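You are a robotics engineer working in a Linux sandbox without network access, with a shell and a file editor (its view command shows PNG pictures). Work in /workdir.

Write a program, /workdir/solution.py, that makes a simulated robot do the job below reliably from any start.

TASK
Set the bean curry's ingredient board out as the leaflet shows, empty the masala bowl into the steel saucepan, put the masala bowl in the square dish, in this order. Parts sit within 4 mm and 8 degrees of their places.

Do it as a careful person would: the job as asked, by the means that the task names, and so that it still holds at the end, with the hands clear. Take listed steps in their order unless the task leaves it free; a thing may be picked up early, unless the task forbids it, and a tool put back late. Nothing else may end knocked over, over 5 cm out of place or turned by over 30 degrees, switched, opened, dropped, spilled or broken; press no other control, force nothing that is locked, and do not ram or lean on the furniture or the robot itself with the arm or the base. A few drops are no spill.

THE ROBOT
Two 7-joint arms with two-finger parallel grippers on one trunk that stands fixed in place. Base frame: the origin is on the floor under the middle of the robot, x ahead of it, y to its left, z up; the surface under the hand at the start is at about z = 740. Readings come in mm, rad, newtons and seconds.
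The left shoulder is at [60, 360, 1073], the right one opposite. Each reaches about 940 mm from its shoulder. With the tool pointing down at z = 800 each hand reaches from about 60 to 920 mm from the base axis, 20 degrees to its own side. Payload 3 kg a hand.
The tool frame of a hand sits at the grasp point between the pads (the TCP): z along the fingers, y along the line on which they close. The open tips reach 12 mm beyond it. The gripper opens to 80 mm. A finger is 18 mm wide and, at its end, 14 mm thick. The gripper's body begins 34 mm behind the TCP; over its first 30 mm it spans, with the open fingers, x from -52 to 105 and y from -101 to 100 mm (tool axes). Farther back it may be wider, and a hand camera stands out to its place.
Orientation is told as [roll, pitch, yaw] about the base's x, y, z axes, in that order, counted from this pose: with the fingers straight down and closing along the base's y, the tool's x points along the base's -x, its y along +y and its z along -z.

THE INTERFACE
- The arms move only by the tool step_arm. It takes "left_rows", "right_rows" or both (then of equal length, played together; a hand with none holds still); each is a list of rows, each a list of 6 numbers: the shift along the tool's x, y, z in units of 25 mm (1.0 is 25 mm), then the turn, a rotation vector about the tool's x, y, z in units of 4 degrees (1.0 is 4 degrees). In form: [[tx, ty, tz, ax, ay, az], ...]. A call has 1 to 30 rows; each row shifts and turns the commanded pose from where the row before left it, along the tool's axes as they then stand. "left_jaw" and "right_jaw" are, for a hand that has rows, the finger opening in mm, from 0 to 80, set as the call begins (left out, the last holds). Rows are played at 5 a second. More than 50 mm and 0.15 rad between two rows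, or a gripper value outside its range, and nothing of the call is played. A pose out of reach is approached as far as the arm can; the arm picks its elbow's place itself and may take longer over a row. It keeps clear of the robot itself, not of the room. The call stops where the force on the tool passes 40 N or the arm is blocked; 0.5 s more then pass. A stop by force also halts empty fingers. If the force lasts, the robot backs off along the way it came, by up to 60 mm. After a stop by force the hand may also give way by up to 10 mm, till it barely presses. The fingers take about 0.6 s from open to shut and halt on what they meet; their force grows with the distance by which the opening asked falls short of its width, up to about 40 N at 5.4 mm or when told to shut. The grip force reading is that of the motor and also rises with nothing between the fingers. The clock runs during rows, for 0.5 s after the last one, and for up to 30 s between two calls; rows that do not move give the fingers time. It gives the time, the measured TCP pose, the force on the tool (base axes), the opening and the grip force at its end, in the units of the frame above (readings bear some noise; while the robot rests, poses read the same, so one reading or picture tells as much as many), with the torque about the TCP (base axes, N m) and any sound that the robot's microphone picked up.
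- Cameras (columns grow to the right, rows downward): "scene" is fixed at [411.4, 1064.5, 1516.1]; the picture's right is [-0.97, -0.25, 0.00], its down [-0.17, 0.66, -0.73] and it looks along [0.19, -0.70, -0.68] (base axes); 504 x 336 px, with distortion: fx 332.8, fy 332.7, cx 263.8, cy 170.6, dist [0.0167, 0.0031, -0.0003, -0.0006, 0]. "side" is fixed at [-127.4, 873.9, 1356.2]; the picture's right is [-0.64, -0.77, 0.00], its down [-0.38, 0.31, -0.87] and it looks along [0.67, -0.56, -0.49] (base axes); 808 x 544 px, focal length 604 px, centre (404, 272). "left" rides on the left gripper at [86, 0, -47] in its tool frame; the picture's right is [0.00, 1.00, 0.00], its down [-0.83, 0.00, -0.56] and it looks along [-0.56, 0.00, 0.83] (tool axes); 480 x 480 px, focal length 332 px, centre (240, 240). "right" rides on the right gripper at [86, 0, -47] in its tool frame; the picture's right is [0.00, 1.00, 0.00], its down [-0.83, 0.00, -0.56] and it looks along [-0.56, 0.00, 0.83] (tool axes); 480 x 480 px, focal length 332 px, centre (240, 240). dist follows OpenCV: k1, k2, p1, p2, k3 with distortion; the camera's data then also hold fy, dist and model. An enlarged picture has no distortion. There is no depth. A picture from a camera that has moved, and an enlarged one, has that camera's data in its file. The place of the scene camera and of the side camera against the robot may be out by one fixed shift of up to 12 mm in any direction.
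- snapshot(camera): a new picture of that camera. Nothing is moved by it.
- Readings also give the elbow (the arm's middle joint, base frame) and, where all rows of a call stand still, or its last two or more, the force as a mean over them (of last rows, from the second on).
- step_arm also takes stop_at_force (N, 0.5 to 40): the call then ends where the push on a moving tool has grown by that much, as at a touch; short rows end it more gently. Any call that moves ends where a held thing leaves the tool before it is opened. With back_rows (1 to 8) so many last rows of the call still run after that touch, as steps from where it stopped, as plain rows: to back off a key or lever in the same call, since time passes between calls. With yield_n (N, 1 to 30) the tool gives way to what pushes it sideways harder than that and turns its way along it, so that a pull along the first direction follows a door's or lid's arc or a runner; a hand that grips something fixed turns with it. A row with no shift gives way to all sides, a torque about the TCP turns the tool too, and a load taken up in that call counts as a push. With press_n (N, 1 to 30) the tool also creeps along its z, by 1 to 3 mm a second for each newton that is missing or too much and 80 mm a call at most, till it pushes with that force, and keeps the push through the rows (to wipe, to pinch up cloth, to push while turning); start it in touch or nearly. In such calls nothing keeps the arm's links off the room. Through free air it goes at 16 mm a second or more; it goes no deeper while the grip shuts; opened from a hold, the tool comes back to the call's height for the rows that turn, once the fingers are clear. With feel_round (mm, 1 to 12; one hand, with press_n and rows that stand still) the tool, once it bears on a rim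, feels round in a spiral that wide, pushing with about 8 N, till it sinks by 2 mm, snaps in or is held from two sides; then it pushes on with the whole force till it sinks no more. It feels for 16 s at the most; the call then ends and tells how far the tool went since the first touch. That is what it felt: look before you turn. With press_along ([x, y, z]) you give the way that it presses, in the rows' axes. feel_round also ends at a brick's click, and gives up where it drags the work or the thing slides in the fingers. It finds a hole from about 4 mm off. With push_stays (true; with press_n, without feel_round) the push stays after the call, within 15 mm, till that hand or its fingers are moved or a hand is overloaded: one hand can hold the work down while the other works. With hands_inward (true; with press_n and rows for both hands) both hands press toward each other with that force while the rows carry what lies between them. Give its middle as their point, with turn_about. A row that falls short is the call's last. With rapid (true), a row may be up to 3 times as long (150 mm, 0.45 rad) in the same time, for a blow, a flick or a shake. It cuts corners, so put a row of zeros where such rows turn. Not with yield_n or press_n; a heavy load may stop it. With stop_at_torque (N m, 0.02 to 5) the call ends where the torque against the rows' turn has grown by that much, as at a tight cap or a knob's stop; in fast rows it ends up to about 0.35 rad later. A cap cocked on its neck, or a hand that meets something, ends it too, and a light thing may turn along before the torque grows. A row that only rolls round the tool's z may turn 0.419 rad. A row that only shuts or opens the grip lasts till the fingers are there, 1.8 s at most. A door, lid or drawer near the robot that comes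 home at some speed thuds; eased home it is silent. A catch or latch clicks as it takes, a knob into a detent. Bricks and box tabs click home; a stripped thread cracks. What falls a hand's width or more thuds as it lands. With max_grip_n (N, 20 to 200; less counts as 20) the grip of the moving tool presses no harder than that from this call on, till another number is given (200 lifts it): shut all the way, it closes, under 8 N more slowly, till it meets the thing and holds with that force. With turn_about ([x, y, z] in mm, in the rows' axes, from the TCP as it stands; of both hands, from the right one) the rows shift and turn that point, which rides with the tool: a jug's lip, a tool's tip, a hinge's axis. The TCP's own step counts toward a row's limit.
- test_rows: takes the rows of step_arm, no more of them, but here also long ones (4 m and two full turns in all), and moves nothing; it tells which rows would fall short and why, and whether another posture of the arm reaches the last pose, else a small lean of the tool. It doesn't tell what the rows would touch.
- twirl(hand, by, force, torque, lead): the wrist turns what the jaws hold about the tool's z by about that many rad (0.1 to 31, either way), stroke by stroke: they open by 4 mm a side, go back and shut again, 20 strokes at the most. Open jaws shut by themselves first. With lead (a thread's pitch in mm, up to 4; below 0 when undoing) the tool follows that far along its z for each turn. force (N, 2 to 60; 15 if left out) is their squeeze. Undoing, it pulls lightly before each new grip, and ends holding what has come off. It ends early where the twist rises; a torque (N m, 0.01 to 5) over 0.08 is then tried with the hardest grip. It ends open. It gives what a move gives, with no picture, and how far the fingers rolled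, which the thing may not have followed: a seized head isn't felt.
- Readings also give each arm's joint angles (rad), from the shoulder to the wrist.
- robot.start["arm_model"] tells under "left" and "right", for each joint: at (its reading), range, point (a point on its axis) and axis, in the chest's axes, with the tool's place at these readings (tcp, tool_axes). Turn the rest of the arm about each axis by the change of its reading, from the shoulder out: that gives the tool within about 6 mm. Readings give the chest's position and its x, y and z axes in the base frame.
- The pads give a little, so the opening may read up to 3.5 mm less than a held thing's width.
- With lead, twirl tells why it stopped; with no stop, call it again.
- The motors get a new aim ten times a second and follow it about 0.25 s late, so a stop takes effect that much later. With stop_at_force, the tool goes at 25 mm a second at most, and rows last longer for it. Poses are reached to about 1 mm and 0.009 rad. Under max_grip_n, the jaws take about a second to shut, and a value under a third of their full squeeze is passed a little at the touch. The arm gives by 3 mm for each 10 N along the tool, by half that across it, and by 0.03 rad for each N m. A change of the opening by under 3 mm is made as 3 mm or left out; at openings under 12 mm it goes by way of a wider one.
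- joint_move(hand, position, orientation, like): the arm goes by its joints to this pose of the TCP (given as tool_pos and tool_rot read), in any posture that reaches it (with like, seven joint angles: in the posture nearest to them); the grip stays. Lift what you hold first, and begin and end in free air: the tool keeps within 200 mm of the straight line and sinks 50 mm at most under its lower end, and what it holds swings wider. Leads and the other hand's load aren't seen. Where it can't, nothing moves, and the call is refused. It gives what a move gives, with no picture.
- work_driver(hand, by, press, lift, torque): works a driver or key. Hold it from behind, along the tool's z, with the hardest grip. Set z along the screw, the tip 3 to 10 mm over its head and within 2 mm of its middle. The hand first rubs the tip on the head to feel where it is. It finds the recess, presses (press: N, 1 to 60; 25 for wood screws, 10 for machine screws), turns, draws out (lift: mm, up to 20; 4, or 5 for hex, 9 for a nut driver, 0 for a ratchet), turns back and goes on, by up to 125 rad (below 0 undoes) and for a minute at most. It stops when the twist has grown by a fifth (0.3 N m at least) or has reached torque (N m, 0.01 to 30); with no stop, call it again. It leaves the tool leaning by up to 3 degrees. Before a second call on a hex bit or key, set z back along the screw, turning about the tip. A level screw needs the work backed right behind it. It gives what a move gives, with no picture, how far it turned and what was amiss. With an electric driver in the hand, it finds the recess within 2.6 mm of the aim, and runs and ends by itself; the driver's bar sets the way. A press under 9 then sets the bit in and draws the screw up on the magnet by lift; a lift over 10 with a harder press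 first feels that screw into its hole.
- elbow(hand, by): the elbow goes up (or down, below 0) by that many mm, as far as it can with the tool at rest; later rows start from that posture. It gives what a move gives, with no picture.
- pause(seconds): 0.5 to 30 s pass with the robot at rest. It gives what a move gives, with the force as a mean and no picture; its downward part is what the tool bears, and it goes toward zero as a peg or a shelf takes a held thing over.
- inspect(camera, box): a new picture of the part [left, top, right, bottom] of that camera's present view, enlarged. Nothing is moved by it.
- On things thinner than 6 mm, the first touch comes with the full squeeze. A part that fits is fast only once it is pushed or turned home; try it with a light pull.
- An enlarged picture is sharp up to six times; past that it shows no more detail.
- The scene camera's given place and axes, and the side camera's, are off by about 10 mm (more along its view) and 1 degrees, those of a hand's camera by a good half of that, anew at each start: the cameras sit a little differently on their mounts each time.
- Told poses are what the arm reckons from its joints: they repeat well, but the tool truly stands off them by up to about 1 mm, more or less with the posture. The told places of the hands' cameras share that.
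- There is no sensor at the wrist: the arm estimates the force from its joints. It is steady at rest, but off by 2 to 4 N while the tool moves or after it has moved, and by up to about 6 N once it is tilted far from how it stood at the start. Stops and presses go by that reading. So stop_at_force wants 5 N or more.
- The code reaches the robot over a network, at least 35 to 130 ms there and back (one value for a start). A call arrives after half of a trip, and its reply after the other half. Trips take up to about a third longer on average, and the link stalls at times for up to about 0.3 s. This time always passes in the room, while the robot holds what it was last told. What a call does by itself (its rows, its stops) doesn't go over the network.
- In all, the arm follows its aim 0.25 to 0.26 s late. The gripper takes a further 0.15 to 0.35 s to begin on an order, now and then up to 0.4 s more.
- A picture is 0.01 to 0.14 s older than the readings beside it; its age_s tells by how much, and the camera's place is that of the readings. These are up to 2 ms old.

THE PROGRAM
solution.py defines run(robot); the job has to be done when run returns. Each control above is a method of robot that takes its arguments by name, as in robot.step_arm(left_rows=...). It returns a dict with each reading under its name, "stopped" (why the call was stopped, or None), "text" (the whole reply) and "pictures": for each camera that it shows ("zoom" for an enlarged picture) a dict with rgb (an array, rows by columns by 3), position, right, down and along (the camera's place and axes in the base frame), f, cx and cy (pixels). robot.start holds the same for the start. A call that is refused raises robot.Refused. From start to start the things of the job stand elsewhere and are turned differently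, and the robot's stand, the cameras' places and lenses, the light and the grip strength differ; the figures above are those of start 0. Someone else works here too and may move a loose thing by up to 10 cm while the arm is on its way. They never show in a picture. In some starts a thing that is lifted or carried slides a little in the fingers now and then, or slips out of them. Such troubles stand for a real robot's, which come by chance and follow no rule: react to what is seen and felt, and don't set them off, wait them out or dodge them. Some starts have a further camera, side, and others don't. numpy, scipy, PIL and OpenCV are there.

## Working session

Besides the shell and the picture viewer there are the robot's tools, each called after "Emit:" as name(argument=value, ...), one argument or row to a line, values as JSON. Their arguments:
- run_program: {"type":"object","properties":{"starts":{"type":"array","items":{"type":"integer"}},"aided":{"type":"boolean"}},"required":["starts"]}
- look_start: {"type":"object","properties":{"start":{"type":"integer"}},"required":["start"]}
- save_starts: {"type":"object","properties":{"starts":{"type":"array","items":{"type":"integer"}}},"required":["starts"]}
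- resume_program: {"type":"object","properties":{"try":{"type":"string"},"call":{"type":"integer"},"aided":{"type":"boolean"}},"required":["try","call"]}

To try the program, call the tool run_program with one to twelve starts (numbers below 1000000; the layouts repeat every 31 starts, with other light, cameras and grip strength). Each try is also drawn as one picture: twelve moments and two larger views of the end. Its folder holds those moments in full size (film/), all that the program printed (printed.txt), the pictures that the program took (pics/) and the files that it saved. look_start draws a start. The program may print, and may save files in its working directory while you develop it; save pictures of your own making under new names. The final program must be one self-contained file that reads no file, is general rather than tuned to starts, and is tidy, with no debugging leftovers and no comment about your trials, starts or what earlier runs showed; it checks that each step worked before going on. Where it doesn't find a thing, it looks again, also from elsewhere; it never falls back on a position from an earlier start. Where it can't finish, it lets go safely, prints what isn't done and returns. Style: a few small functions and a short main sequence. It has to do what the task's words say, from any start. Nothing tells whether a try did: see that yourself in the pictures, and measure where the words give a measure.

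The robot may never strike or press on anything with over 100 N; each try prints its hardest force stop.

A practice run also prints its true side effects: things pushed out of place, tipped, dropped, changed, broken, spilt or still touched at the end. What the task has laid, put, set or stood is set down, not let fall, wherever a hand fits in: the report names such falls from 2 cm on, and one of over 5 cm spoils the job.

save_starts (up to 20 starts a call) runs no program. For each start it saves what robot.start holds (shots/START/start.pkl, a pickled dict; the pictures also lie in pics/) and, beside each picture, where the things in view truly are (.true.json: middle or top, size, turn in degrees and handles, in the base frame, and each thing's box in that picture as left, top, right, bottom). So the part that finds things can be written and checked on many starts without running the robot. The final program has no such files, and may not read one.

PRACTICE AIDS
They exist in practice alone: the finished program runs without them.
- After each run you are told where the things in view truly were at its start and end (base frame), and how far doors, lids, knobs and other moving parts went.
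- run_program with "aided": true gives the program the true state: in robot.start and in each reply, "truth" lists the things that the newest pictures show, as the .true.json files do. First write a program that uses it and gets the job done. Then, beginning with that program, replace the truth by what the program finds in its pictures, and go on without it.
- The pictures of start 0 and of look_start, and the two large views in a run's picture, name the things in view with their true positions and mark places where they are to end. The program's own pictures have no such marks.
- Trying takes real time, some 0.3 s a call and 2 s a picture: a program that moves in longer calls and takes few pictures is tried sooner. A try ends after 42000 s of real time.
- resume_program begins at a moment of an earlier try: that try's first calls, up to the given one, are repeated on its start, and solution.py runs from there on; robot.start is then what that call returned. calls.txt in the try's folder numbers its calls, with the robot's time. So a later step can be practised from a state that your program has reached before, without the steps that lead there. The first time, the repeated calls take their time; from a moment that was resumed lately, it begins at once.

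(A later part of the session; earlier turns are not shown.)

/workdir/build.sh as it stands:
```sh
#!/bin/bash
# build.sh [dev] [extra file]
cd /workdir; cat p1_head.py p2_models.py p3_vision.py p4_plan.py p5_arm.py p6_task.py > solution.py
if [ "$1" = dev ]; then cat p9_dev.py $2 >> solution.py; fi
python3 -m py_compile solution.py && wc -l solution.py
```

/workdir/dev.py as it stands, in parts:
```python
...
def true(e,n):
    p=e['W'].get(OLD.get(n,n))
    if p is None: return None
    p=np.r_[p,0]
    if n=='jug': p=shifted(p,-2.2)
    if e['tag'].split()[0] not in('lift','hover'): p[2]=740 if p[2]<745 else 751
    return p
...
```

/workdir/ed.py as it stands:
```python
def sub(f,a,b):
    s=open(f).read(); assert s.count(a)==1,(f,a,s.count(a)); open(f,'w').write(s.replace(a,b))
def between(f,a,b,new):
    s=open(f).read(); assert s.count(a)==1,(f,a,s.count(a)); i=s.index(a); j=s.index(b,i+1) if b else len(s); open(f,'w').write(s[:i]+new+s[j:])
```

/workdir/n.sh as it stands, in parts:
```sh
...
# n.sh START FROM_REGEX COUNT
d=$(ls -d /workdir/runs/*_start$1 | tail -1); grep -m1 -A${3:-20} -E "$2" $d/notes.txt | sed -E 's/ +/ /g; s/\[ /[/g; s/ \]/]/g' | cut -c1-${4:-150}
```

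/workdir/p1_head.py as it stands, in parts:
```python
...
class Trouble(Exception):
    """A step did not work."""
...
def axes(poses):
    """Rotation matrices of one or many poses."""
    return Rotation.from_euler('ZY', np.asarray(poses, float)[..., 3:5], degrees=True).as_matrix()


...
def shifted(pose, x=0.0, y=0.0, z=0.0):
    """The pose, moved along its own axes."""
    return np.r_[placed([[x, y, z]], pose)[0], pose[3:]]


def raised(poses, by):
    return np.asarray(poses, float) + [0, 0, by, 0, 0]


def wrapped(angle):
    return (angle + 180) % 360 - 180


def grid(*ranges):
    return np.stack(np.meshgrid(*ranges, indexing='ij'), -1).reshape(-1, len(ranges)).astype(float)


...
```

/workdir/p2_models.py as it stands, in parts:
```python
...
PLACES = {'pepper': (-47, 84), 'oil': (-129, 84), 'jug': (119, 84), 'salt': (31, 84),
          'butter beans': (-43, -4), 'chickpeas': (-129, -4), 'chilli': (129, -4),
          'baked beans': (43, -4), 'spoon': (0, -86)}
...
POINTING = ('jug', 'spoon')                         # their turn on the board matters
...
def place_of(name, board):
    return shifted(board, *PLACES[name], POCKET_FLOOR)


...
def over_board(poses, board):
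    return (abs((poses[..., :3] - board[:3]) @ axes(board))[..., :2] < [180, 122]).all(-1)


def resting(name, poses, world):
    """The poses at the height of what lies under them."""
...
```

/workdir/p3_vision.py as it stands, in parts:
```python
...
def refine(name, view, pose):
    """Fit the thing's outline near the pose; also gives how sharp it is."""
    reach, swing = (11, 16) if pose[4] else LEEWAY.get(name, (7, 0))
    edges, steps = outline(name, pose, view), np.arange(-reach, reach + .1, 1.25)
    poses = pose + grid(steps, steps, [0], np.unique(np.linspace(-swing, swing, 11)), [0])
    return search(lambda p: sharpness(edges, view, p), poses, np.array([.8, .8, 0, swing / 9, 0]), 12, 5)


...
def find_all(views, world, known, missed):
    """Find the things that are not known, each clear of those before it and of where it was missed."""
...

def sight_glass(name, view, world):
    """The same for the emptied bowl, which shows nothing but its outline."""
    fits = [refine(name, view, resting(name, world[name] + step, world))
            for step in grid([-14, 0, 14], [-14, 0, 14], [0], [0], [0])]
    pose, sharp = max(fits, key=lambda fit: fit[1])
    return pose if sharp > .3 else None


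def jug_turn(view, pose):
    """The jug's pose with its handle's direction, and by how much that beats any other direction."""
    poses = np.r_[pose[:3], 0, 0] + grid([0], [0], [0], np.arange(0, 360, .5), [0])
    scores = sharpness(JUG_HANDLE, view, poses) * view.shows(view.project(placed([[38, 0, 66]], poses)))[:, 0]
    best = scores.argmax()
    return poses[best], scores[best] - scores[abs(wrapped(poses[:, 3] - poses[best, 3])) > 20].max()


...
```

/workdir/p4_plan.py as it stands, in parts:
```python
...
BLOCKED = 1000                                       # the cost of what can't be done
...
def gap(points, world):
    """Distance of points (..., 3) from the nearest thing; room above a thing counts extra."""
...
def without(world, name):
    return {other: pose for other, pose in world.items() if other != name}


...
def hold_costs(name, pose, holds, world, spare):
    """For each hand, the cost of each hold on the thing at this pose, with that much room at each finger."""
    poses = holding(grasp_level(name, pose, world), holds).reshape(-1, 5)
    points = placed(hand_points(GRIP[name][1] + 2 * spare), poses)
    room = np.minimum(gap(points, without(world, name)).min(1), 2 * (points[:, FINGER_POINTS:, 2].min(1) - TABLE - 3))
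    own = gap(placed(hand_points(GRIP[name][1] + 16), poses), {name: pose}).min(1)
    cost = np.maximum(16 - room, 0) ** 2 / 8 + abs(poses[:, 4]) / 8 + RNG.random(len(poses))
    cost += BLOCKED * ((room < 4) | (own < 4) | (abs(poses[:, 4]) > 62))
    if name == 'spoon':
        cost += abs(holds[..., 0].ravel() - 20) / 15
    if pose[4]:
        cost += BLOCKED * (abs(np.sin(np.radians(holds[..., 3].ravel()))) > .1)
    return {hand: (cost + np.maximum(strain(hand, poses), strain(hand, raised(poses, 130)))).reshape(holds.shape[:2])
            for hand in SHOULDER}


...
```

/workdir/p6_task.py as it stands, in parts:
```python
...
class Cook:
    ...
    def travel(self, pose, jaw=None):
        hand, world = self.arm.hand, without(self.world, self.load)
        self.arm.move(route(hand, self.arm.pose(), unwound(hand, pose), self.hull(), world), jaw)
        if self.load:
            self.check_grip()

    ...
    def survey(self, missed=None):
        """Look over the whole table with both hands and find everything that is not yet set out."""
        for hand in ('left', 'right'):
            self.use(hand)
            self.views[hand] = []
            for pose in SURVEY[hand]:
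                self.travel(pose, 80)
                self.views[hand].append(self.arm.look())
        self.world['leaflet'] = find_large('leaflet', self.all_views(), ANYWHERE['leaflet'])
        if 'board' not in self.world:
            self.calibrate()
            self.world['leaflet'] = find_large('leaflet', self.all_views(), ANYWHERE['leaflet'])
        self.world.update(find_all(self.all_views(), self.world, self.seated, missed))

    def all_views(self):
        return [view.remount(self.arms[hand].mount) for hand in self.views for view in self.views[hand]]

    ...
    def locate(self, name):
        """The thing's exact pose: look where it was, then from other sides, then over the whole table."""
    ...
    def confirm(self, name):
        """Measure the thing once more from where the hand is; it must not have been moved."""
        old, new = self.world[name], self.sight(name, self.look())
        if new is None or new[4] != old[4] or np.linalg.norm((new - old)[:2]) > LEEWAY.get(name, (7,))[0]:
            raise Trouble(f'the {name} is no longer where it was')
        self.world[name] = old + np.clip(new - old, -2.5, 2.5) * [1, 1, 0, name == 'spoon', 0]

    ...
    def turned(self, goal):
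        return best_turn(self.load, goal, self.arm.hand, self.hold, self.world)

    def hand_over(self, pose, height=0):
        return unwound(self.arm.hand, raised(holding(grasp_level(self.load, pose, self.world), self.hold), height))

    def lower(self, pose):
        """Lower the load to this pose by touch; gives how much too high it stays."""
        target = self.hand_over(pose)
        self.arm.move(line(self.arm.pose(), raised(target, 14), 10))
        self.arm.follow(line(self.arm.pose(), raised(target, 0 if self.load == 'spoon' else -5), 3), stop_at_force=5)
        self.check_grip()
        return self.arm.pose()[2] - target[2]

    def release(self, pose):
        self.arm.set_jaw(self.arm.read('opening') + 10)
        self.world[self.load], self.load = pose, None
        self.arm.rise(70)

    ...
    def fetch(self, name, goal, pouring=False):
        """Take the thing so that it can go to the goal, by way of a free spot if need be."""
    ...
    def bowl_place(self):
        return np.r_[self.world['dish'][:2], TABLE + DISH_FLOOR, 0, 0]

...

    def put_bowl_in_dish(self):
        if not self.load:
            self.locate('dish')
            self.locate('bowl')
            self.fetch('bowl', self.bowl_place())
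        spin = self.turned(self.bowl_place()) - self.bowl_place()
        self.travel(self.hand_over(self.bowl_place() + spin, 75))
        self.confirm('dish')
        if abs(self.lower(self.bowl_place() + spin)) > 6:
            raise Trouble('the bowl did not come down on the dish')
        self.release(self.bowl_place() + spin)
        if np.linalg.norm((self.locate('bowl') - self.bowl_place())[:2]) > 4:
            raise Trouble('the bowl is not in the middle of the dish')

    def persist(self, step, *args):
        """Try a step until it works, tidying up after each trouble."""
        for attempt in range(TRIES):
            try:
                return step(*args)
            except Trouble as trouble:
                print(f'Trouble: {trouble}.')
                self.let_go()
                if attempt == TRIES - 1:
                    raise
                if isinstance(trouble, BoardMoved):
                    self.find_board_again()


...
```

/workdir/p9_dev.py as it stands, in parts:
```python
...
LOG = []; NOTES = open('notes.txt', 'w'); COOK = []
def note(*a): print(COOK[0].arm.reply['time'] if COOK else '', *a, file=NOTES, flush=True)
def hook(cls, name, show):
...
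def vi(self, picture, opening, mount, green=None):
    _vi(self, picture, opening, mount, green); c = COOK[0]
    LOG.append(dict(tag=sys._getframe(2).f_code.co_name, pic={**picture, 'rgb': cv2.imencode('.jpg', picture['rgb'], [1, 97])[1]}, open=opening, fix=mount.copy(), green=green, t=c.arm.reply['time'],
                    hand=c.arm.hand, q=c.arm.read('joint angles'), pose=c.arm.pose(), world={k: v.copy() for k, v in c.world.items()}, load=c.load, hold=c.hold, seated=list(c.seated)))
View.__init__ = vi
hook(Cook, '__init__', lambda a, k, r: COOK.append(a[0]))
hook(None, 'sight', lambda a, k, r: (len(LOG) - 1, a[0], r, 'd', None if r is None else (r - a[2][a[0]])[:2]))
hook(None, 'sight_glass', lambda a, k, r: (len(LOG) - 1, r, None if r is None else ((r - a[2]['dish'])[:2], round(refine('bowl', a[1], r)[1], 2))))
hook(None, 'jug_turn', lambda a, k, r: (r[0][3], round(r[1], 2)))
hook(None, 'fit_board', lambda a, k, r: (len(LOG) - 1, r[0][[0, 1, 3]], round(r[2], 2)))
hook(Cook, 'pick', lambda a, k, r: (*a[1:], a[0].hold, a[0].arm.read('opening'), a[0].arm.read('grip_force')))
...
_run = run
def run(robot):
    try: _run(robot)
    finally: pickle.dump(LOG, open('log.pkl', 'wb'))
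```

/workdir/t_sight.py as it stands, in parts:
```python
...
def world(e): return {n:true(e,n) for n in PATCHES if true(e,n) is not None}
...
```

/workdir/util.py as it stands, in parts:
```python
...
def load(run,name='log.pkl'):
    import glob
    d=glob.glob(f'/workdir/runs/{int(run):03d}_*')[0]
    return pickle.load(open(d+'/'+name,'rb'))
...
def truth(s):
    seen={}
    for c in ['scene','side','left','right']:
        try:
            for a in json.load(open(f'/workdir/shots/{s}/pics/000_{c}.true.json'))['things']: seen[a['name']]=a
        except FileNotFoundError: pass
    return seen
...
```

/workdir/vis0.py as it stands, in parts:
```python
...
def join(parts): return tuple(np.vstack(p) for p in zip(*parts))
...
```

```bash
cd /workdir && cat > e1.py <<'E'
from ed import *
between('p3_vision.py','def sight_glass(','def jug_turn(','''def sight_glass(name, view, world):
    """The same for the emptied bowl: a faint ring, sought only clear of other things' edges."""
    old, others = world[name], without(world, name)
    guesses = old + grid(range(-48, 49, 12), range(-48, 49, 12), [0], [0], [0])
    guesses = [old, *guesses[gap(raised(guesses, 5)[:, :3], others) > 40]]
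    fits = [(*refine(name, view, resting(name, guess, world)), guess) for guess in guesses]
    fits = [(sharp, pose) for pose, sharp, guess in fits if sharp > .27 and abs(pose - guess)[:2].max() < 6.5]
    return max(fits, key=lambda fit: fit[0])[1] if fits else None


''')
sub('p4_plan.py',"""        cost += abs(holds[..., 0].ravel() - 20) / 15
""","""        blind = (holds[..., 3].ravel() > 90) & over_board(pose, world['board'])   # its bowl before the camera
        cost += abs(holds[..., 0].ravel() - 20) / 15 + BLOCKED * blind
""")
between('p6_task.py','    def put_bowl_in_dish(','    def persist(','''    def bowl_in_dish(self):
        return np.linalg.norm((self.locate('bowl') - self.bowl_place())[:2]) < 8

    def put_bowl_in_dish(self):
        if not self.load:
            if self.bowl_in_dish():
                return
            self.locate('dish')
            self.fetch('bowl', self.bowl_place())
        spin = self.turned(self.bowl_place()) - self.bowl_place()
        self.travel(self.hand_over(self.bowl_place() + spin, 75))
        self.confirm('dish')
        if abs(self.lower(self.bowl_place() + spin)) > 6:
            raise Trouble('the bowl did not come down on the dish')
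        self.release(self.bowl_place() + spin)
        if not self.bowl_in_dish():
            raise Trouble('the bowl is not in the dish')

''')
sub('p6_task.py',"""        self.world.update(find_all(self.all_views(), self.world, self.seated, missed))
""","""        known = self.seated + ['bowl'] * self.emptied
        self.world.update(find_all(self.all_views(), self.world, known, missed))
""")
E
python3 e1.py; cat t_plan2.py; grep -n "def without" -r p*.py; cat runs/014_start62/printed.txt | tail -5; python3 - <<'E'
import json
print(json.load(open('/workdir/shots/0/pics/000_scene.true.json'))['things'][:2])
E
```

```text
from dev import *
import time
N2={'butter':'butter beans','baked':'baked beans'}
P0={}; exec(open('plan0.py').read(),P0); LF=pickle.load(open('leaflets.pkl','rb'))
def layout(i):
    W={N2.get(k,k):np.r_[v,0] for k,v in P0['world_from_truth'](truth(i).values()).items()}; W['leaflet']=np.r_[np.ravel(LF[i] if not isinstance(LF[i],tuple) else LF[i][0])[:4],0]
    for k in W: W[k][2]=740
    return W
if __name__=='__main__':
  t=time.time()
  for i in range(31):
    W=layout(i); out=[]; h='left'
    for n in [*PLACES,'bowl']:
        if n not in W: out.append(n+' missing'); continue
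        goal=place_of(n,W['board']) if n!='bowl' else np.r_[W['dish'][:2],744,0,0]
        c,h,hold=plan_move(n,W[n],goal,W,{k:3*(k!=h) for k in SHOULDER},n=='bowl')
        if c>24: out.append(f'{n} {h[0]} {c:.0f}')
        W[n]=goal
    hull=np.vstack([hand_points(57),(body('bowl')-hold[:3])@axes(np.r_[0,0,0,hold[3:]])]); sw=plan_pour(h,hull,without(W,'bowl'))
    print(i,out,h[0],hold[4],'pour z',sw[0,2],'turn',round(sw[0,3]-np.degrees(np.arctan2(*(W['pan'][:2]-SHOULDER[h][:2])[::-1]))),'room',gap(placed(hull,sw),without(W,'bowl')).min().round(),'span',stretch(h,sw)[0].max().round())
  print(time.time()-t)
p4_plan.py:40:def without(world, name):
Trouble: the bowl is no longer where it was.
Trouble: the bowl is no longer where it was.
Trouble: the bowl is no longer where it was.
Stopped: the bowl is no longer where it was.
Not done: put the bowl in the dish
[{'name': 'ingredient board', 'centre': [568.0, 249.0, 749.0], 'size': [360.0, 244.0, 18.0], 'yaw': -94.0, 'tilt': 0, 'foot_top_z': [740.0, 758.0], 'box': [229, 130, 328, 219]}, {'name': 'curry spoon', 'centre': [417.0, 578.0, 747.0], 'size': [240.0, 42.0, 14.0], 'yaw': 94.0, 'tilt': 0, 'foot_top_z': [740.0, 754.0], 'box': [301, 225, 318, 308]}]
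```

```bash
cd /workdir && grep -n "def world_from_truth" -A16 plan0.py; python3 -c "
from util import *
print({k:(v['centre'],v['yaw']) for k,v in truth(0).items()})"; python3 t_plan2.py | cut -c1-110
```

```text
84:def world_from_truth(T):
85-    W={}
86-    for a in T:
87-        if a['name'] not in NAMES: continue
88-        n=NAMES[a['name']]; c=np.array(a.get('centre',a.get('top')),float)
89-        c[2]=a['foot_top_z'][0] if n not in('pan','dish') else TABLE
90-        c-=turn_z(a['yaw'])@[{'jug':9,'pan':65}.get(n,0),0,0]
91-        W[n]=np.r_[c,a['yaw']]
92-    return W
93-def place_of(name,board):
94-    return np.r_[board[:3]+turn_z(board[3])@[*POCKET[name],11],board[3]]
0 ['bowl r 25'] r -35.0 pour z 915.0 turn 125 room 36.0 span 533.0
1 ['spoon r 32', 'bowl r 34'] r -35.0 pour z 915.0 turn 125 room 23.0 span 613.0
2 [] r -35.0 pour z 915.0 turn 125 room 36.0 span 553.0
3 ['bowl r 26'] r -35.0 pour z 915.0 turn 115 room 28.0 span 663.0
4 [] r -35.0 pour z 915.0 turn 125 room 36.0 span 557.0
5 ['jug r 1029'] r -35.0 pour z 915.0 turn 125 room 36.0 span 614.0
6 [] r -35.0 pour z 915.0 turn 125 room 36.0 span 525.0
7 [] r -35.0 pour z 915.0 turn 125 room 36.0 span 635.0
8 ['jug r 25', 'salt r 1025'] r -35.0 pour z 915.0 turn 125 room 36.0 span 691.0
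9 [] r -35.0 pour z 915.0 turn 125 room 36.0 span 668.0
10 [] r -35.0 pour z 915.0 turn 125 room 36.0 span 631.0
11 ['spoon l 32'] r -35.0 pour z 925.0 turn 125 room 24.0 span 632.0
12 [] r -35.0 pour z 915.0 turn 125 room 36.0 span 685.0
13 ['spoon l 26', 'bowl r 26'] r -35.0 pour z 915.0 turn 125 room 24.0 span 589.0
14 [] r -35.0 pour z 915.0 turn 125 room 36.0 span 618.0
15 [] r -35.0 pour z 915.0 turn 125 room 36.0 span 604.0
16 ['jug l 31'] r -35.0 pour z 915.0 turn 125 room 36.0 span 628.0
17 ['spoon l 47'] r -35.0 pour z 915.0 turn 125 room 36.0 span 620.0
18 ['spoon l 27', 'bowl r 29'] r -35.0 pour z 915.0 turn 125 room 36.0 span 459.0
19 [] r -35.0 pour z 915.0 turn 125 room 36.0 span 471.0
20 [] r -35.0 pour z 915.0 turn 125 room 36.0 span 579.0
21 ['bowl r 24'] r -35.0 pour z 915.0 turn 125 room 36.0 span 507.0
22 ['bowl r 26'] r -35.0 pour z 915.0 turn 125 room 36.0 span 513.0
23 ['spoon l 30'] r -35.0 pour z 915.0 turn 125 room 36.0 span 602.0
24 [] r -35.0 pour z 915.0 turn 125 room 36.0 span 589.0
25 [] r -35.0 pour z 915.0 turn 125 room 36.0 span 589.0
26 [] r -35.0 pour z 915.0 turn 125 room 36.0 span 539.0
27 [] r -35.0 pour z 915.0 turn 125 room 35.0 span 608.0
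28 ['jug r 1019', 'spoon l 26'] r -35.0 pour z 915.0 turn 125 room 36.0 span 604.0
29 ['spoon l 25'] r -35.0 pour z 915.0 turn 125 room 36.0 span 578.0
30 [] r -35.0 pour z 915.0 turn 125 room 36.0 span 526.0
38.540295124053955Traceback (most recent call last):
  File "<string>", line 3, in <module>
    print({k:(v['centre'],v['yaw']) for k,v in truth(0).items()})
              ~^^^^^^^^^^
KeyError: 'centre'
```

```bash
cd /workdir && grep -n "^NAMES" -A4 plan0.py && python3 -c "
from util import *
print(truth(0)['steel saucepan'] if 'steel saucepan' in truth(0) else list(truth(0)))
print([ (k,list(v)) for k,v in truth(0).items() if 'centre' not in v])"
```

```text
83:NAMES={'oil cruet':'oil','pepper grinder':'pepper','salt cellar':'salt','tomato jug':'jug','chickpea pot':'chickpeas','butter bean pot':'butter','baked bean pot':'baked','chilli dish':'chilli','masala bowl':'bowl','curry spoon':'spoon','steel saucepan':'pan','saucer':'dish','ingredient board':'board'}
84-def world_from_truth(T):
85-    W={}
86-    for a in T:
87-        if a['name'] not in NAMES: continue
{'name': 'steel saucepan', 'centre': [733.0, -226.0, 795.0], 'size': [292.0, 162.0, 95.0], 'yaw': -19.0, 'tilt': 0, 'foot_top_z': [748.0, 843.0], 'box': [69, 177, 185, 344]}
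[('saucer', ['name', 'top', 'size', 'yaw'])]
```

```bash
cd /workdir && cat > e1.py <<'E'
from ed import *
sub('p9_dev.py',"hook(Cook, '__init__',","""NAMES={'oil cruet':'oil','pepper grinder':'pepper','salt cellar':'salt','tomato jug':'jug','chickpea pot':'chickpeas','butter bean pot':'butter beans','baked bean pot':'baked beans','chilli dish':'chilli','masala bowl':'bowl','curry spoon':'spoon','steel saucepan':'pan','saucer':'dish','ingredient board':'board'}
TRUTH = {}
def take_truth(r):
    T = r.get('truth') or []
    for a in (T.get('things', []) if isinstance(T, dict) else T):
        if a['name'] in NAMES:
            n = NAMES[a['name']]; p = np.r_[a.get('centre', a.get('top')), a['yaw'], 0]
            TRUTH[n] = np.r_[shifted(p, -{'jug': 11, 'pan': 65}.get(n, 0))[:4], a.get('tilt', 0)]
    return r
def err(n, p): return () if p is None or n not in TRUTH else ('ERR', np.r_[(p - TRUTH[n])[:2], wrapped(p[3] - TRUTH[n][3]) * (n in ('board', 'jug', 'spoon'))])
hook(Cook, '__init__',""")
sub('p9_dev.py',"seated=list(c.seated)))","seated=list(c.seated), truth=dict(TRUTH)))")
sub('p9_dev.py',"(r - a[2][a[0]])[:2]))","(r - a[2][a[0]])[:2], *err(a[0], r)))")
sub('p9_dev.py',"r[0][[0, 1, 3]], round(r[2], 2)))","r[0][[0, 1, 3]], round(r[2], 2), *err('board', r[0])))")
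sub('p9_dev.py',"round(refine('bowl', a[1], r)[1], 2))))","round(refine('bowl', a[1], r)[1], 2)), *err('bowl', r)))")
sub('p9_dev.py',"""    try: _run(robot)
    finally: pickle.dump(LOG, open('log.pkl', 'wb'))""","""    class Spy:
        def __getattr__(s, k):
            f = getattr(robot, k)
            return (lambda *a, **kw: take_truth(f(*a, **kw))) if k in ('snapshot', 'step_arm', 'inspect') else f
    try: _run(Spy())
    finally: pickle.dump(LOG, open('log.pkl', 'wb'))
    if 'board' in TRUTH:
        B = TRUTH['board'] * [1, 1, 1, 1, 0]
        note('END', ' '.join(f"{n[:6]}{np.r_[((TRUTH[n] - place_of(n, B))[:3] @ axes(B))[:2], TRUTH[n][2], wrapped(TRUTH[n][3] - B[3]) * (n in POINTING)].round(1).tolist()}" for n in PLACES), 'bowl', (TRUTH['bowl'] - TRUTH['dish'])[:2], TRUTH['bowl'][2])""")
E
python3 e1.py; ./build.sh dev; python3 fake.py 1,0
```

```text
1225 solution.py
Done.
1 t 475 calls 170 pics 70 minroom (np.float64(1.1), 'oil', 153)
Done.
0 t 430 calls 165 pics 70 minroom (np.float64(1.9), 'oil', 142)
numpy/_core/fromnumeric.py:3860: RuntimeWarning: Mean of empty slice.
  return _methods._mean(a, axis=axis, dtype=dtype,
numpy/_core/_methods.py:136: RuntimeWarning: invalid value encountered in divide
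  ret = um.true_divide(
```

Emit:
run_program(
  starts=[94,95,96,97,99,100,102,103],
  aided=true,
)

```text
start 94: the program ran to its end; ended at 702 s after 374 calls; force stops 0; side effects: none; picture: runs/015_start94/film.png
truly, at the start (base frame, mm): ingredient board middle [570.0, -6.0, 749.0], turned 92.0 degrees; curry spoon middle [648.0, 262.0, 747.0], turned 21.0 degrees; oil cruet middle [781.0, 25.0, 797.0], turned 99.0 degrees; pepper grinder middle [812.0, 245.0, 795.0], turned -72.0 degrees; salt cellar middle [592.0, 449.0, 776.0], turned 98.0 degrees; tomato jug middle [800.0, -134.0, 778.0], turned -63.0 degrees; chickpea pot middle [458.0, 531.0, 765.0], turned -177.0 degrees; butter bean pot middle [457.0, 307.0, 765.0], turned 180.0 degrees; baked bean pot middle [597.0, 381.0, 765.0], turned 179.0 degrees; chilli dish middle [487.0, 426.0, 755.0], turned -104.0 degrees; masala bowl middle [472.0, -249.0, 757.0], turned -80.0 degrees; steel saucepan middle [709.0, -357.0, 796.0], turned 164.0 degrees; saucer top [471.0, -376.0, 744.0], turned -96.0 degrees; cork mat middle [652.0, -308.0, 744.0], turned -91.0 degrees; square dish middle [471.0, -376.0, 746.0], turned -96.0 degrees
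truly, at the end (base frame, mm): ingredient board middle [570.0, -6.0, 749.0], turned 92.0 degrees; curry spoon middle [657.0, -4.0, 758.0], turned 92.0 degrees; oil cruet middle [492.0, -137.0, 808.0], turned 100.0 degrees; pepper grinder middle [488.0, -55.0, 806.0], turned -160.0 degrees; salt cellar middle [484.0, 23.0, 787.0], turned 30.0 degrees; tomato jug middle [482.0, 120.0, 789.0], turned 92.0 degrees; chickpea pot middle [578.0, -134.0, 776.0], turned 84.0 degrees; butter bean pot middle [575.0, -48.0, 776.0], turned 32.0 degrees; baked bean pot middle [572.0, 37.0, 776.0], turned 160.0 degrees; chilli dish middle [569.0, 123.0, 766.0], turned 138.0 degrees; masala bowl middle [472.0, -376.0, 761.0], turned -150.0 degrees; steel saucepan middle [709.0, -357.0, 796.0], turned 164.0 degrees; saucer top [471.0, -376.0, 744.0], turned -96.0 degrees; square dish middle [471.0, -376.0, 746.0], turned -96.0 degrees
Trouble: the chickpeas is no longer where it was.
Trouble: the board is no longer where it was.
Trouble: the pan is no longer where it was.
Done.

start 95: the program ran to its end; ended at 592 s after 334 calls; force stops 0; side effects: none; picture: runs/015_start95/film.png
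truly, at the start (base frame, mm): ingredient board middle [594.0, 163.0, 749.0], turned -91.0 degrees; curry spoon middle [536.0, 397.0, 747.0], turned -5.0 degrees; oil cruet middle [694.0, 462.0, 797.0], turned 6.0 degrees; pepper grinder middle [494.0, 653.0, 795.0], turned 23.0 degrees; salt cellar middle [490.0, 474.0, 776.0], turned 59.0 degrees; tomato jug middle [788.0, 280.0, 778.0], turned -135.0 degrees; chickpea pot middle [672.0, 556.0, 765.0], turned -120.0 degrees; butter bean pot middle [399.0, 254.0, 765.0], turned 100.0 degrees; baked bean pot middle [795.0, 452.0, 765.0], turned 86.0 degrees; chilli dish middle [555.0, 566.0, 755.0], turned -154.0 degrees; masala bowl middle [501.0, -93.0, 757.0], turned -86.0 degrees; steel saucepan middle [738.0, -172.0, 795.0], turned -19.0 degrees; saucer top [487.0, -261.0, 744.0], turned -68.0 degrees
truly, at the end (base frame, mm): ingredient board middle [594.0, 163.0, 749.0], turned -91.0 degrees; curry spoon middle [508.0, 167.0, 758.0], turned -91.0 degrees; oil cruet middle [682.0, 292.0, 808.0], turned -105.0 degrees; pepper grinder middle [680.0, 208.0, 806.0], turned -168.0 degrees; salt cellar middle [678.0, 132.0, 787.0], turned -42.0 degrees; tomato jug middle [676.0, 32.0, 789.0], turned -93.0 degrees; chickpea pot middle [594.0, 293.0, 776.0], turned -120.0 degrees; butter bean pot middle [592.0, 206.0, 776.0], turned -101.0 degrees; baked bean pot middle [590.0, 121.0, 776.0], turned -15.0 degrees; chilli dish middle [587.0, 34.0, 766.0], turned -166.0 degrees; masala bowl middle [487.0, -262.0, 761.0], turned -47.0 degrees; steel saucepan middle [738.0, -172.0, 795.0], turned -19.0 degrees; saucer top [487.0, -261.0, 744.0], turned -68.0 degrees
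Trouble: the baked beans is no longer where it was.
Trouble: the spoon is not in the hand.
Done.

start 96: the program ran to its end; ended at 801 s after 421 calls; force stops 0; side effects: none; picture: runs/015_start96/film.png
truly, at the start (base frame, mm): ingredient board middle [536.0, 10.0, 749.0], turned -90.0 degrees; curry spoon middle [519.0, 229.0, 747.0], turned 0.0 degrees; oil cruet middle [718.0, 131.0, 797.0], turned 172.0 degrees; pepper grinder middle [643.0, 486.0, 795.0], turned 51.0 degrees; salt cellar middle [706.0, 252.0, 776.0], turned 48.0 degrees; tomato jug middle [743.0, -43.0, 778.0], turned -97.0 degrees; chickpea pot middle [607.0, 408.0, 765.0], turned 170.0 degrees; butter bean pot middle [402.0, 350.0, 765.0], turned -113.0 degrees; baked bean pot middle [585.0, 320.0, 765.0], turned 82.0 degrees; chilli dish middle [421.0, 494.0, 755.0], turned -68.0 degrees; masala bowl middle [352.0, -86.0, 757.0], turned 0.0 degrees; steel saucepan middle [793.0, -273.0, 787.0], turned -99.0 degrees; saucer top [428.0, -314.0, 744.0], turned -167.0 degrees
truly, at the end (base frame, mm): ingredient board middle [536.0, 10.0, 749.0], turned -90.0 degrees; curry spoon middle [449.0, 9.0, 758.0], turned -90.0 degrees; oil cruet middle [621.0, 139.0, 808.0], turned -49.0 degrees; pepper grinder middle [620.0, 57.0, 806.0], turned 11.0 degrees; salt cellar middle [620.0, -21.0, 787.0], turned 58.0 degrees; tomato jug middle [621.0, -120.0, 789.0], turned -91.0 degrees; chickpea pot middle [532.0, 139.0, 776.0], turned -141.0 degrees; butter bean pot middle [532.0, 52.0, 776.0], turned 117.0 degrees; baked bean pot middle [532.0, -34.0, 776.0], turned 62.0 degrees; chilli dish middle [532.0, -120.0, 766.0], turned 91.0 degrees; masala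 bowl middle [354.0, -86.0, 757.0], turned -1.0 degrees; steel saucepan middle [793.0, -273.0, 787.0], turned -99.0 degrees; saucer top [428.0, -314.0, 744.0], turned -167.0 degrees; square dish middle [428.0, -314.0, 746.0], turned -167.0 degrees; cork mat middle [601.0, -295.0, 744.0], turned -90.0 degrees
Trouble: the right arm did not get there (out of reach).
Trouble: the right arm did not get there (out of reach).
Trouble: the right arm did not get there (out of reach).
Trouble: the right arm did not get there (out of reach).
Trouble: the right arm did not get there (out of reach).
Trouble: the right arm did not get there (out of reach).
Stopped: the right arm did not get there (out of reach).
Not done: empty the masala bowl, put the bowl in the dish

start 97: the program ran to its end; ended at 573 s after 305 calls; force stops 0; side effects: none; picture: runs/015_start97/film.png
truly, at the start (base frame, mm): ingredient board middle [586.0, 110.0, 749.0], turned -90.0 degrees; curry spoon middle [553.0, 357.0, 747.0], turned -4.0 degrees; oil cruet middle [521.0, 499.0, 797.0], turned 118.0 degrees; pepper grinder middle [422.0, 229.0, 795.0], turned -34.0 degrees; salt cellar middle [724.0, 351.0, 776.0], turned 91.0 degrees; tomato jug middle [776.0, 81.0, 778.0], turned 7.0 degrees; chickpea pot middle [693.0, 564.0, 765.0], turned 85.0 degrees; butter bean pot middle [577.0, 604.0, 765.0], turned 40.0 degrees; baked bean pot middle [818.0, 485.0, 765.0], turned -48.0 degrees; chilli dish middle [442.0, 507.0, 755.0], turned -85.0 degrees; masala bowl middle [418.0, 111.0, 757.0], turned -176.0 degrees; steel saucepan middle [761.0, -285.0, 795.0], turned -33.0 degrees; saucer top [465.0, -246.0, 744.0], turned 31.0 degrees; cork mat middle [654.0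, -249.0, 744.0], turned -80.0 degrees; square dish middle [465.0, -246.0, 746.0], turned 31.0 degrees; leaflet middle [943.0, 137.0, 873.0], turned -87.0 degrees
truly, at the end (base frame, mm): ingredient board middle [586.0, 110.0, 749.0], turned -90.0 degrees; curry spoon middle [500.0, 109.0, 758.0], turned -90.0 degrees; oil cruet middle [670.0, 238.0, 808.0], turned 17.0 degrees; pepper grinder middle [669.0, 158.0, 806.0], turned 95.0 degrees; salt cellar middle [670.0, 78.0, 787.0], turned 40.0 degrees; tomato jug middle [670.0, -20.0, 789.0], turned -91.0 degrees; chickpea pot middle [582.0, 240.0, 776.0], turned 3.0 degrees; butter bean pot middle [582.0, 154.0, 776.0], turned -20.0 degrees; baked bean pot middle [581.0, 68.0, 776.0], turned -69.0 degrees; chilli dish middle [582.0, -18.0, 766.0], turned -75.0 degrees; masala bowl middle [466.0, -247.0, 761.0], turned -46.0 degrees; steel saucepan middle [761.0, -285.0, 795.0], turned -33.0 degrees; saucer top [465.0, -246.0, 744.0], turned 31.0 degrees
Done.

start 99: the program ran to its end; ended at 573 s after 318 calls; force stops 0; side effects: none; picture: runs/015_start99/film.png
truly, at the start (base frame, mm): ingredient board middle [594.0, 151.0, 749.0], turned -90.0 degrees; curry spoon middle [534.0, 405.0, 747.0], turned -3.0 degrees; oil cruet middle [802.0, 53.0, 797.0], turned -63.0 degrees; pepper grinder middle [530.0, 588.0, 795.0], turned 99.0 degrees; salt cellar middle [803.0, 592.0, 776.0], turned 177.0 degrees; tomato jug middle [816.0, 294.0, 778.0], turned 61.0 degrees; chickpea pot middle [566.0, 671.0, 765.0], turned 138.0 degrees; butter bean pot middle [509.0, 509.0, 765.0], turned -79.0 degrees; baked bean pot middle [769.0, 410.0, 765.0], turned 48.0 degrees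; chilli dish middle [665.0, 507.0, 755.0], turned -89.0 degrees; masala bowl middle [516.0, -92.0, 757.0], turned 152.0 degrees; steel saucepan middle [736.0, -250.0, 790.0], turned -8.0 degrees; saucer top [483.0, -224.0, 744.0], turned -116.0 degrees; cork mat middle [659.0, -146.0, 744.0], turned -84.0 degrees; square dish middle [483.0, -224.0, 746.0], turned -116.0 degrees
truly, at the end (base frame, mm): ingredient board middle [594.0, 151.0, 749.0], turned -90.0 degrees; curry spoon middle [508.0, 149.0, 758.0], turned -90.0 degrees; oil cruet middle [678.0, 280.0, 808.0], turned 48.0 degrees; pepper grinder middle [677.0, 198.0, 806.0], turned -51.0 degrees; salt cellar middle [677.0, 120.0, 787.0], turned -93.0 degrees; tomato jug middle [677.0, 21.0, 789.0], turned -90.0 degrees; chickpea pot middle [590.0, 279.0, 776.0], turned 18.0 degrees; butter bean pot middle [589.0, 193.0, 776.0], turned -9.0 degrees; baked bean pot middle [589.0, 109.0, 776.0], turned -1.0 degrees; chilli dish middle [591.0, 22.0, 766.0], turned -89.0 degrees; masala bowl middle [483.0, -223.0, 761.0], turned 83.0 degrees; steel saucepan middle [736.0, -250.0, 790.0], turned -8.0 degrees; saucer top [483.0, -224.0, 744.0], turned -116.0 degrees; square dish middle [483.0, -224.0, 746.0], turned -116.0 degrees; cork mat middle [659.0, -146.0, 744.0], turned -84.0 degrees
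Trouble: the right arm did not get there (out of reach).
Trouble: the right arm did not get there (out of reach).
Trouble: the right arm did not get there (out of reach).
Trouble: the right arm did not get there (out of reach).
Trouble: the right arm did not get there (out of reach).
Trouble: the right arm did not get there (out of reach).
Stopped: the right arm did not get there (out of reach).
Not done: put the bowl in the dish

start 100: the program ran to its end; ended at 618 s after 320 calls; force stops 0; side effects: none; picture: runs/015_start100/film.png
truly, at the start (base frame, mm): ingredient board middle [544.0, -11.0, 749.0], turned -92.0 degrees; curry spoon middle [420.0, 350.0, 747.0], turned 108.0 degrees; oil cruet middle [565.0, 218.0, 797.0], turned -28.0 degrees; pepper grinder middle [716.0, 253.0, 795.0], turned -119.0 degrees; salt cellar middle [785.0, 27.0, 776.0], turned -158.0 degrees; tomato jug middle [737.0, -159.0, 778.0], turned 94.0 degrees; chickpea pot middle [801.0, 278.0, 765.0], turned 180.0 degrees; butter bean pot middle [567.0, 459.0, 765.0], turned 60.0 degrees; baked bean pot middle [705.0, 371.0, 765.0], turned 86.0 degrees; chilli dish middle [609.0, 348.0, 755.0], turned -40.0 degrees; masala bowl middle [467.0, -284.0, 757.0], turned 8.0 degrees; steel saucepan middle [760.0, -415.0, 795.0], turned -121.0 degrees; saucer top [466.0, -459.0, 744.0], turned -75.0 degrees
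truly, at the end (base frame, mm): ingredient board middle [544.0, -11.0, 749.0], turned -92.0 degrees; curry spoon middle [457.0, -8.0, 758.0], turned -92.0 degrees; oil cruet middle [634.0, 115.0, 808.0], turned -20.0 degrees; pepper grinder middle [628.0, 33.0, 806.0], turned 49.0 degrees; salt cellar middle [626.0, -45.0, 787.0], turned -109.0 degrees; tomato jug middle [623.0, -143.0, 789.0], turned -92.0 degrees; chickpea pot middle [544.0, 118.0, 776.0], turned -72.0 degrees; butter bean pot middle [541.0, 32.0, 776.0], turned 128.0 degrees; baked bean pot middle [539.0, -55.0, 776.0], turned 83.0 degrees; chilli dish middle [536.0, -139.0, 766.0], turned 22.0 degrees; masala bowl middle [467.0, -459.0, 761.0], turned -2.0 degrees; steel saucepan middle [760.0, -415.0, 795.0], turned -121.0 degrees; saucer top [466.0, -459.0, 744.0], turned -75.0 degrees; square dish middle [466.0, -459.0, 746.0], turned -75.0 degrees
Done.

start 102: the program ran to its end; ended at 562 s after 307 calls; force stops 0; side effects: none; picture: runs/015_start102/film.png
truly, at the start (base frame, mm): ingredient board middle [625.0, 117.0, 749.0], turned -89.0 degrees; curry spoon middle [591.0, 353.0, 747.0], turned 2.0 degrees; oil cruet middle [876.0, 202.0, 797.0], turned 171.0 degrees; pepper grinder middle [485.0, 617.0, 795.0], turned -178.0 degrees; salt cellar middle [655.0, 502.0, 776.0], turned 51.0 degrees; tomato jug middle [850.0, 94.0, 778.0], turned -50.0 degrees; chickpea pot middle [808.0, 293.0, 765.0], turned 149.0 degrees; butter bean pot middle [810.0, 406.0, 765.0], turned 80.0 degrees; baked bean pot middle [598.0, 591.0, 765.0], turned -170.0 degrees; chilli dish middle [506.0, 452.0, 755.0], turned -45.0 degrees; masala bowl middle [554.0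, -132.0, 757.0], turned -160.0 degrees; steel saucepan middle [848.0, -326.0, 788.0], turned -65.0 degrees; saucer top [520.0, -258.0, 744.0], turned -85.0 degrees
truly, at the end (base frame, mm): ingredient board middle [625.0, 116.0, 749.0], turned -89.0 degrees; curry spoon middle [540.0, 116.0, 758.0], turned -89.0 degrees; oil cruet middle [707.0, 248.0, 808.0], turned 63.0 degrees; pepper grinder middle [709.0, 166.0, 806.0], turned 93.0 degrees; salt cellar middle [709.0, 87.0, 787.0], turned 43.0 degrees; tomato jug middle [713.0, -11.0, 789.0], turned -88.0 degrees; chickpea pot middle [619.0, 246.0, 776.0], turned 120.0 degrees; butter bean pot middle [620.0, 159.0, 776.0], turned 82.0 degrees; baked bean pot middle [623.0, 74.0, 776.0], turned -38.0 degrees; chilli dish middle [625.0, -13.0, 766.0], turned 96.0 degrees; masala bowl middle [521.0, -255.0, 761.0], turned 129.0 degrees; steel saucepan middle [848.0, -326.0, 788.0], turned -65.0 degrees; saucer top [520.0, -258.0, 744.0], turned -85.0 degrees
Done.

start 103: the program ran to its end; ended at 614 s after 331 calls; force stops 0; side effects: none; picture: runs/015_start103/film.png
truly, at the start (base frame, mm): ingredient board middle [651.0, 149.0, 749.0], turned -89.0 degrees; curry spoon middle [632.0, 383.0, 747.0], turned -3.0 degrees; oil cruet middle [824.0, 313.0, 797.0], turned 2.0 degrees; pepper grinder middle [571.0, 455.0, 795.0], turned -94.0 degrees; salt cellar middle [526.0, 634.0, 776.0], turned -12.0 degrees; tomato jug middle [844.0, 116.0, 778.0], turned -104.0 degrees; chickpea pot middle [630.0, 550.0, 765.0], turned -90.0 degrees; butter bean pot middle [706.0, 502.0, 765.0], turned -93.0 degrees; baked bean pot middle [823.0, 489.0, 765.0], turned 100.0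 degrees; chilli dish middle [517.0, 556.0, 755.0], turned -57.0 degrees; masala bowl middle [550.0, -103.0, 757.0], turned 28.0 degrees; steel saucepan middle [827.0, -180.0, 795.0], turned -12.0 degrees; saucer top [528.0, -237.0, 744.0], turned -106.0 degrees; cork mat middle [710.0, -166.0, 744.0], turned -97.0 degrees; square dish middle [528.0, -237.0, 746.0], turned -106.0 degrees
truly, at the end (base frame, mm): ingredient board middle [651.0, 149.0, 749.0], turned -89.0 degrees; curry spoon middle [565.0, 148.0, 758.0], turned -89.0 degrees; oil cruet middle [731.0, 281.0, 808.0], turned -126.0 degrees; pepper grinder middle [734.0, 199.0, 806.0], turned 28.0 degrees; salt cellar middle [736.0, 119.0, 787.0], turned 59.0 degrees; tomato jug middle [738.0, 21.0, 789.0], turned -90.0 degrees; chickpea pot middle [644.0, 278.0, 776.0], turned -89.0 degrees; butter bean pot middle [646.0, 192.0, 776.0], turned -92.0 degrees; baked bean pot middle [647.0, 107.0, 776.0], turned 141.0 degrees; chilli dish middle [651.0, 20.0, 766.0], turned 64.0 degrees; masala bowl middle [530.0, -238.0, 761.0], turned 119.0 degrees; steel saucepan middle [827.0, -180.0, 795.0], turned -12.0 degrees; saucer top [528.0, -237.0, 744.0], turned -106.0 degrees
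Trouble: the right arm did not get there (out of reach).
Done.
```

```bash
cd /workdir && for s in 94 95 96 97 99 100 102 103; do echo "== $s"; grep -E "END|TROUBLE|^[0-9.]+ follow|FORCE" runs/015_start$s/notes.txt | sed -E 's/ +/ /g; s/\[ /[/g; s/ \]/]/g' | cut -c1-330 | awk '!seen[$2$3$4$5]++' | head -9; done
```

```text
== 94
344.8 pick TROUBLE the chickpeas is no longer where it was
702.5 END pepper[0.9, -0.3, 806.0, 0.0] oil[0.8, -1.5, 808.0, 0.0] jug[-1.0, -0.5, 789.0, 0.0] salt[1.0, 0.9, 787.0, -0.0] butter[0.9, 0.5, 776.0, -0.0] chickp[0.8, 0.5, 776.0, -0.0] chilli[-0.0, 0.5, 766.0, 0.0] baked [-0.1, 0.5, 776.0, 0.0] spoon[-1.0, -1.0, 758.0, 0.0] bowl [1. 0.] 761.0
== 95
397.6 pick TROUBLE the baked beans is no longer where it was
458.9 follow [536. 398.4 799.3 -4.8 0.3] [535.9 398. 799.4 -4.8 0.3] stopped in row 3 (left hand): the held thing left the tool; the commanded pose is now the measured one []
458.9 pick TROUBLE the spoon is not in the hand
591.9 END pepper[0.5, 1.2, 806.0, -0.0] oil[-1.5, 1.7, 808.0, -0.0] jug[-0.4, 0.7, 789.0, -2.0] salt[-1.5, 0.5, 787.0, 0.0] butter[0.0, 1.2, 776.0, -0.0] chickp[-1.0, 1.7, 776.0, -0.0] chilli[0.1, -0.7, 766.0, -0.0] baked [-0.9, 0.7, 776.0, 0.0] spoon[-2.5, -0.1, 758.0, 0.0] bowl [0. -1.] 761.0
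== 96
497.8 follow [775.5 -225.8 915. 126.6 -35.] [578.3 -161.4 915.4 53.8 -35.] out of reach ['right hand out of reach, approached as far as the arm can: row 19 (row 19: joint 3, 6 at its end (1 is at the shoulder); short by 10.0 mm and 0.07 rad)']
557.5 follow [580. -159.3 934.5 53.9 -34.8] [577.2 -158.8 923.7 53.3 -34.6] out of reach ['right hand out of reach, approached as far as the arm can: row 2 (row 2: joint 3, 6 at its end (1 is at the shoulder); short by 11.0 mm and 0.017 rad)']
672.9 follow [775.6 -226. 915. 126.6 -35.] [578.8 -161.1 915.3 53.7 -34.8] out of reach ['right hand out of reach, approached as far as the arm can: row 19 (row 19: joint 3, 6 at its end (1 is at the shoulder); short by 10.0 mm and 0.052 rad)']
673.9 follow [578.8 -161.1 935.3 53.7 -34.8] [577.1 -160.3 924.6 53. -34.7] out of reach ['right hand out of reach, approached as far as the arm can: row 2 (row 2: joint 3, 6 at its end (1 is at the shoulder); short by 11.0 mm and 0.017 rad)']
730.9 follow [775.5 -225.7 915. 126.7 -35.] [579.1 -159.5 914.4 53.6 -34.6] out of reach ['right hand out of reach, approached as far as the arm can: row 19 (row 19: joint 3, 6 at its end (1 is at the shoulder); short by 10.0 mm and 0.052 rad)']
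731.9 follow [579.1 -159.5 934.4 53.6 -34.6] [577.2 -159.8 923.4 53.2 -34.5] out of reach ['right hand out of reach, approached as far as the arm can: row 2 (row 2: joint 3, 6 at its end (1 is at the shoulder); short by 11.0 mm and 0.017 rad)']
801.4 END pepper[0.0, -0.0, 806.0, 0.0] oil[0.0, 1.0, 808.0, 0.0] jug[0.0, 1.2, 789.0, -1.0] salt[0.0, -0.0, 787.0, 0.0] butter[1.0, -0.0, 776.0, -0.0] chickp[0.0, 0.0, 776.0, -0.0] chilli[1.0, -0.0, 766.0, -0.0] baked [1.0, -0.0, 776.0, 0.0] spoon[1.0, -1.0, 758.0, 0.0] bowl [-74. 228.] 757.0
== 97
572.5 END pepper[-1.0, -1.0, 806.0, -0.0] oil[1.0, -0.0, 808.0, 0.0] jug[0.0, 0.2, 789.0, -1.0] salt[1.0, -0.0, 787.0, 0.0] butter[-1.0, 0.0, 776.0, 0.0] chickp[-1.0, 0.0, 776.0, 0.0] chilli[-1.0, 0.0, 766.0, 0.0] baked [-1.0, -1.0, 776.0, 0.0] spoon[1.0, -0.0, 758.0, 0.0] bowl [1. -1.] 761.0
== 99
563.2 follow [400. -480. 1150. -0. 0.] [481.9 -223.6 951.5 -39.8 -35.5] out of reach ['right hand out of reach, approached as far as the arm can: row 5 (row 5: joint 5, 6 at its end (1 is at the shoulder); short by 29.0 mm and 0.017 rad)']
564.1 follow [481.9 -223.6 1021.5 -39.8 -35.5] [481.9 -225.1 959. -39.7 -35.6] out of reach ['right hand out of reach, approached as far as the arm can: row 1 (row 1: joint 5, 6 at its end (1 is at the shoulder); short by 10.0 mm and 0.017 rad)']
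565.7 follow [481.1 -226.6 1035.8 -39.2 -35.8] [480.9 -228. 968.9 -38.7 -35.7] out of reach ['right hand out of reach, approached as far as the arm can: row 1 (row 1: joint 5, 6 at its end (1 is at the shoulder); short by 14.0 mm and 0.017 rad)']
567.4 follow [480.8 -228.5 1042.3 -38.8 -36.4] [480.7 -230. 974.8 -38.8 -36.4] out of reach ['right hand out of reach, approached as far as the arm can: row 1 (row 1: joint 5, 6 at its end (1 is at the shoulder); short by 15.0 mm and 0.017 rad)']
569.0 follow [480.5 -230.3 1047.7 -38.2 -36.4] [480. -230.5 979.9 -38.2 -36.4] out of reach ['right hand out of reach, approached as far as the arm can: row 1 (row 1: joint 5, 6 at its end (1 is at the shoulder); short by 15.0 mm and 0.017 rad)']
570.0 follow [513.1 -254.3 927.1 -45. 34.] [480.1 -231.9 977.6 -37.7 -36.7] out of reach ['right hand out of reach, approached as far as the arm can: row 2 (row 2: joint 5, 6 at its end (1 is at the shoulder); short by 4.0 mm and 0.105 rad)']
570.8 follow [480.1 -231.9 1047.6 -37.7 -36.7] [480.7 -232.8 980.7 -37.7 -36.7] out of reach ['right hand out of reach, approached as far as the arm can: row 1 (row 1: joint 5, 6 at its end (1 is at the shoulder); short by 14.0 mm and 0.017 rad)']
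572.6 follow [480.1 -233.8 1050.1 -37.2 -37.] [479.7 -235.3 987.1 -37.2 -37.2] out of reach ['right hand out of reach, approached as far as the arm can: row 1 (row 1: joint 5, 6 at its end (1 is at the shoulder); short by 11.0 mm and 0.017 rad)']
572.6 END pepper[0.0, -1.0, 806.0, 0.0] oil[0.0, 0.0, 808.0, 0.0] jug[0.0, -1.0, 789.0, 0.0] salt[0.0, -1.0, 787.0, -0.0] butter[1.0, -1.0, 776.0, 0.0] chickp[1.0, -0.0, 776.0, 0.0] chilli[0.0, 1.0, 766.0, 0.0] baked [-1.0, -1.0, 776.0, 0.0] spoon[2.0, -0.0, 758.0, 0.0] bowl [0. 1.] 761.0
== 100
617.8 END pepper[0.1, -1.6, 806.0, 0.0] oil[-0.1, 1.5, 808.0, 0.0] jug[-0.8, -0.4, 789.0, 0.0] salt[0.1, -0.9, 787.0, -0.0] butter[0.1, -0.5, 776.0, -0.0] chickp[0.1, -0.5, 776.0, 0.0] chilli[-0.8, 0.5, 766.0, 0.0] baked [1.1, 0.5, 776.0, 0.0] spoon[0.0, -1.1, 758.0, 0.0] bowl [1. 0.] 761.0
== 102
562.1 END pepper[-1.5, 0.9, 806.0, -0.0] oil[-1.5, 0.3, 808.0, 0.0] jug[-1.5, 1.6, 789.0, 1.0] salt[-0.5, -0.5, 787.0, 0.0] butter[-0.1, -0.2, 776.0, 0.0] chickp[-1.1, 0.3, 776.0, -0.0] chilli[-0.0, 1.7, 766.0, -0.0] baked [-1.0, 1.3, 776.0, 0.0] spoon[-1.5, 1.0, 758.0, 0.0] bowl [1. 3.] 761.0
== 103
501.1 follow [747. -185.1 915. 140.2 -35.] [612.4 -129.2 914.4 51.7 -34.7] out of reach ['right hand out of reach, approached as far as the arm can: row 12 (row 12: joint 3, 6 at its end (1 is at the shoulder); short by 10.0 mm and 0.105 rad)']
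505.5 follow [549.6 -103.2 791.6 9.9 -34.9] [552.5 -105. 931.9 11.8 -35.5] out of reach ['right hand out of reach, approached as far as the arm can: row 8 (row 8: joint 6, 7 at its end (1 is at the shoulder); short by 3.0 mm and 0.035 rad)']
613.9 END pepper[-1.5, -0.1, 806.0, 0.0] oil[-1.6, -1.7, 808.0, -0.0] jug[-0.5, 0.9, 789.0, -1.0] salt[0.5, 0.5, 787.0, 0.0] butter[-0.1, -0.2, 776.0, -0.0] chickp[-0.1, -0.7, 776.0, 0.0] chilli[-0.0, 1.7, 766.0, 0.0] baked [-1.1, -0.7, 776.0, -0.0] spoon[-0.5, -0.0, 758.0, 0.0] bowl [2. -1.] 761.0
```

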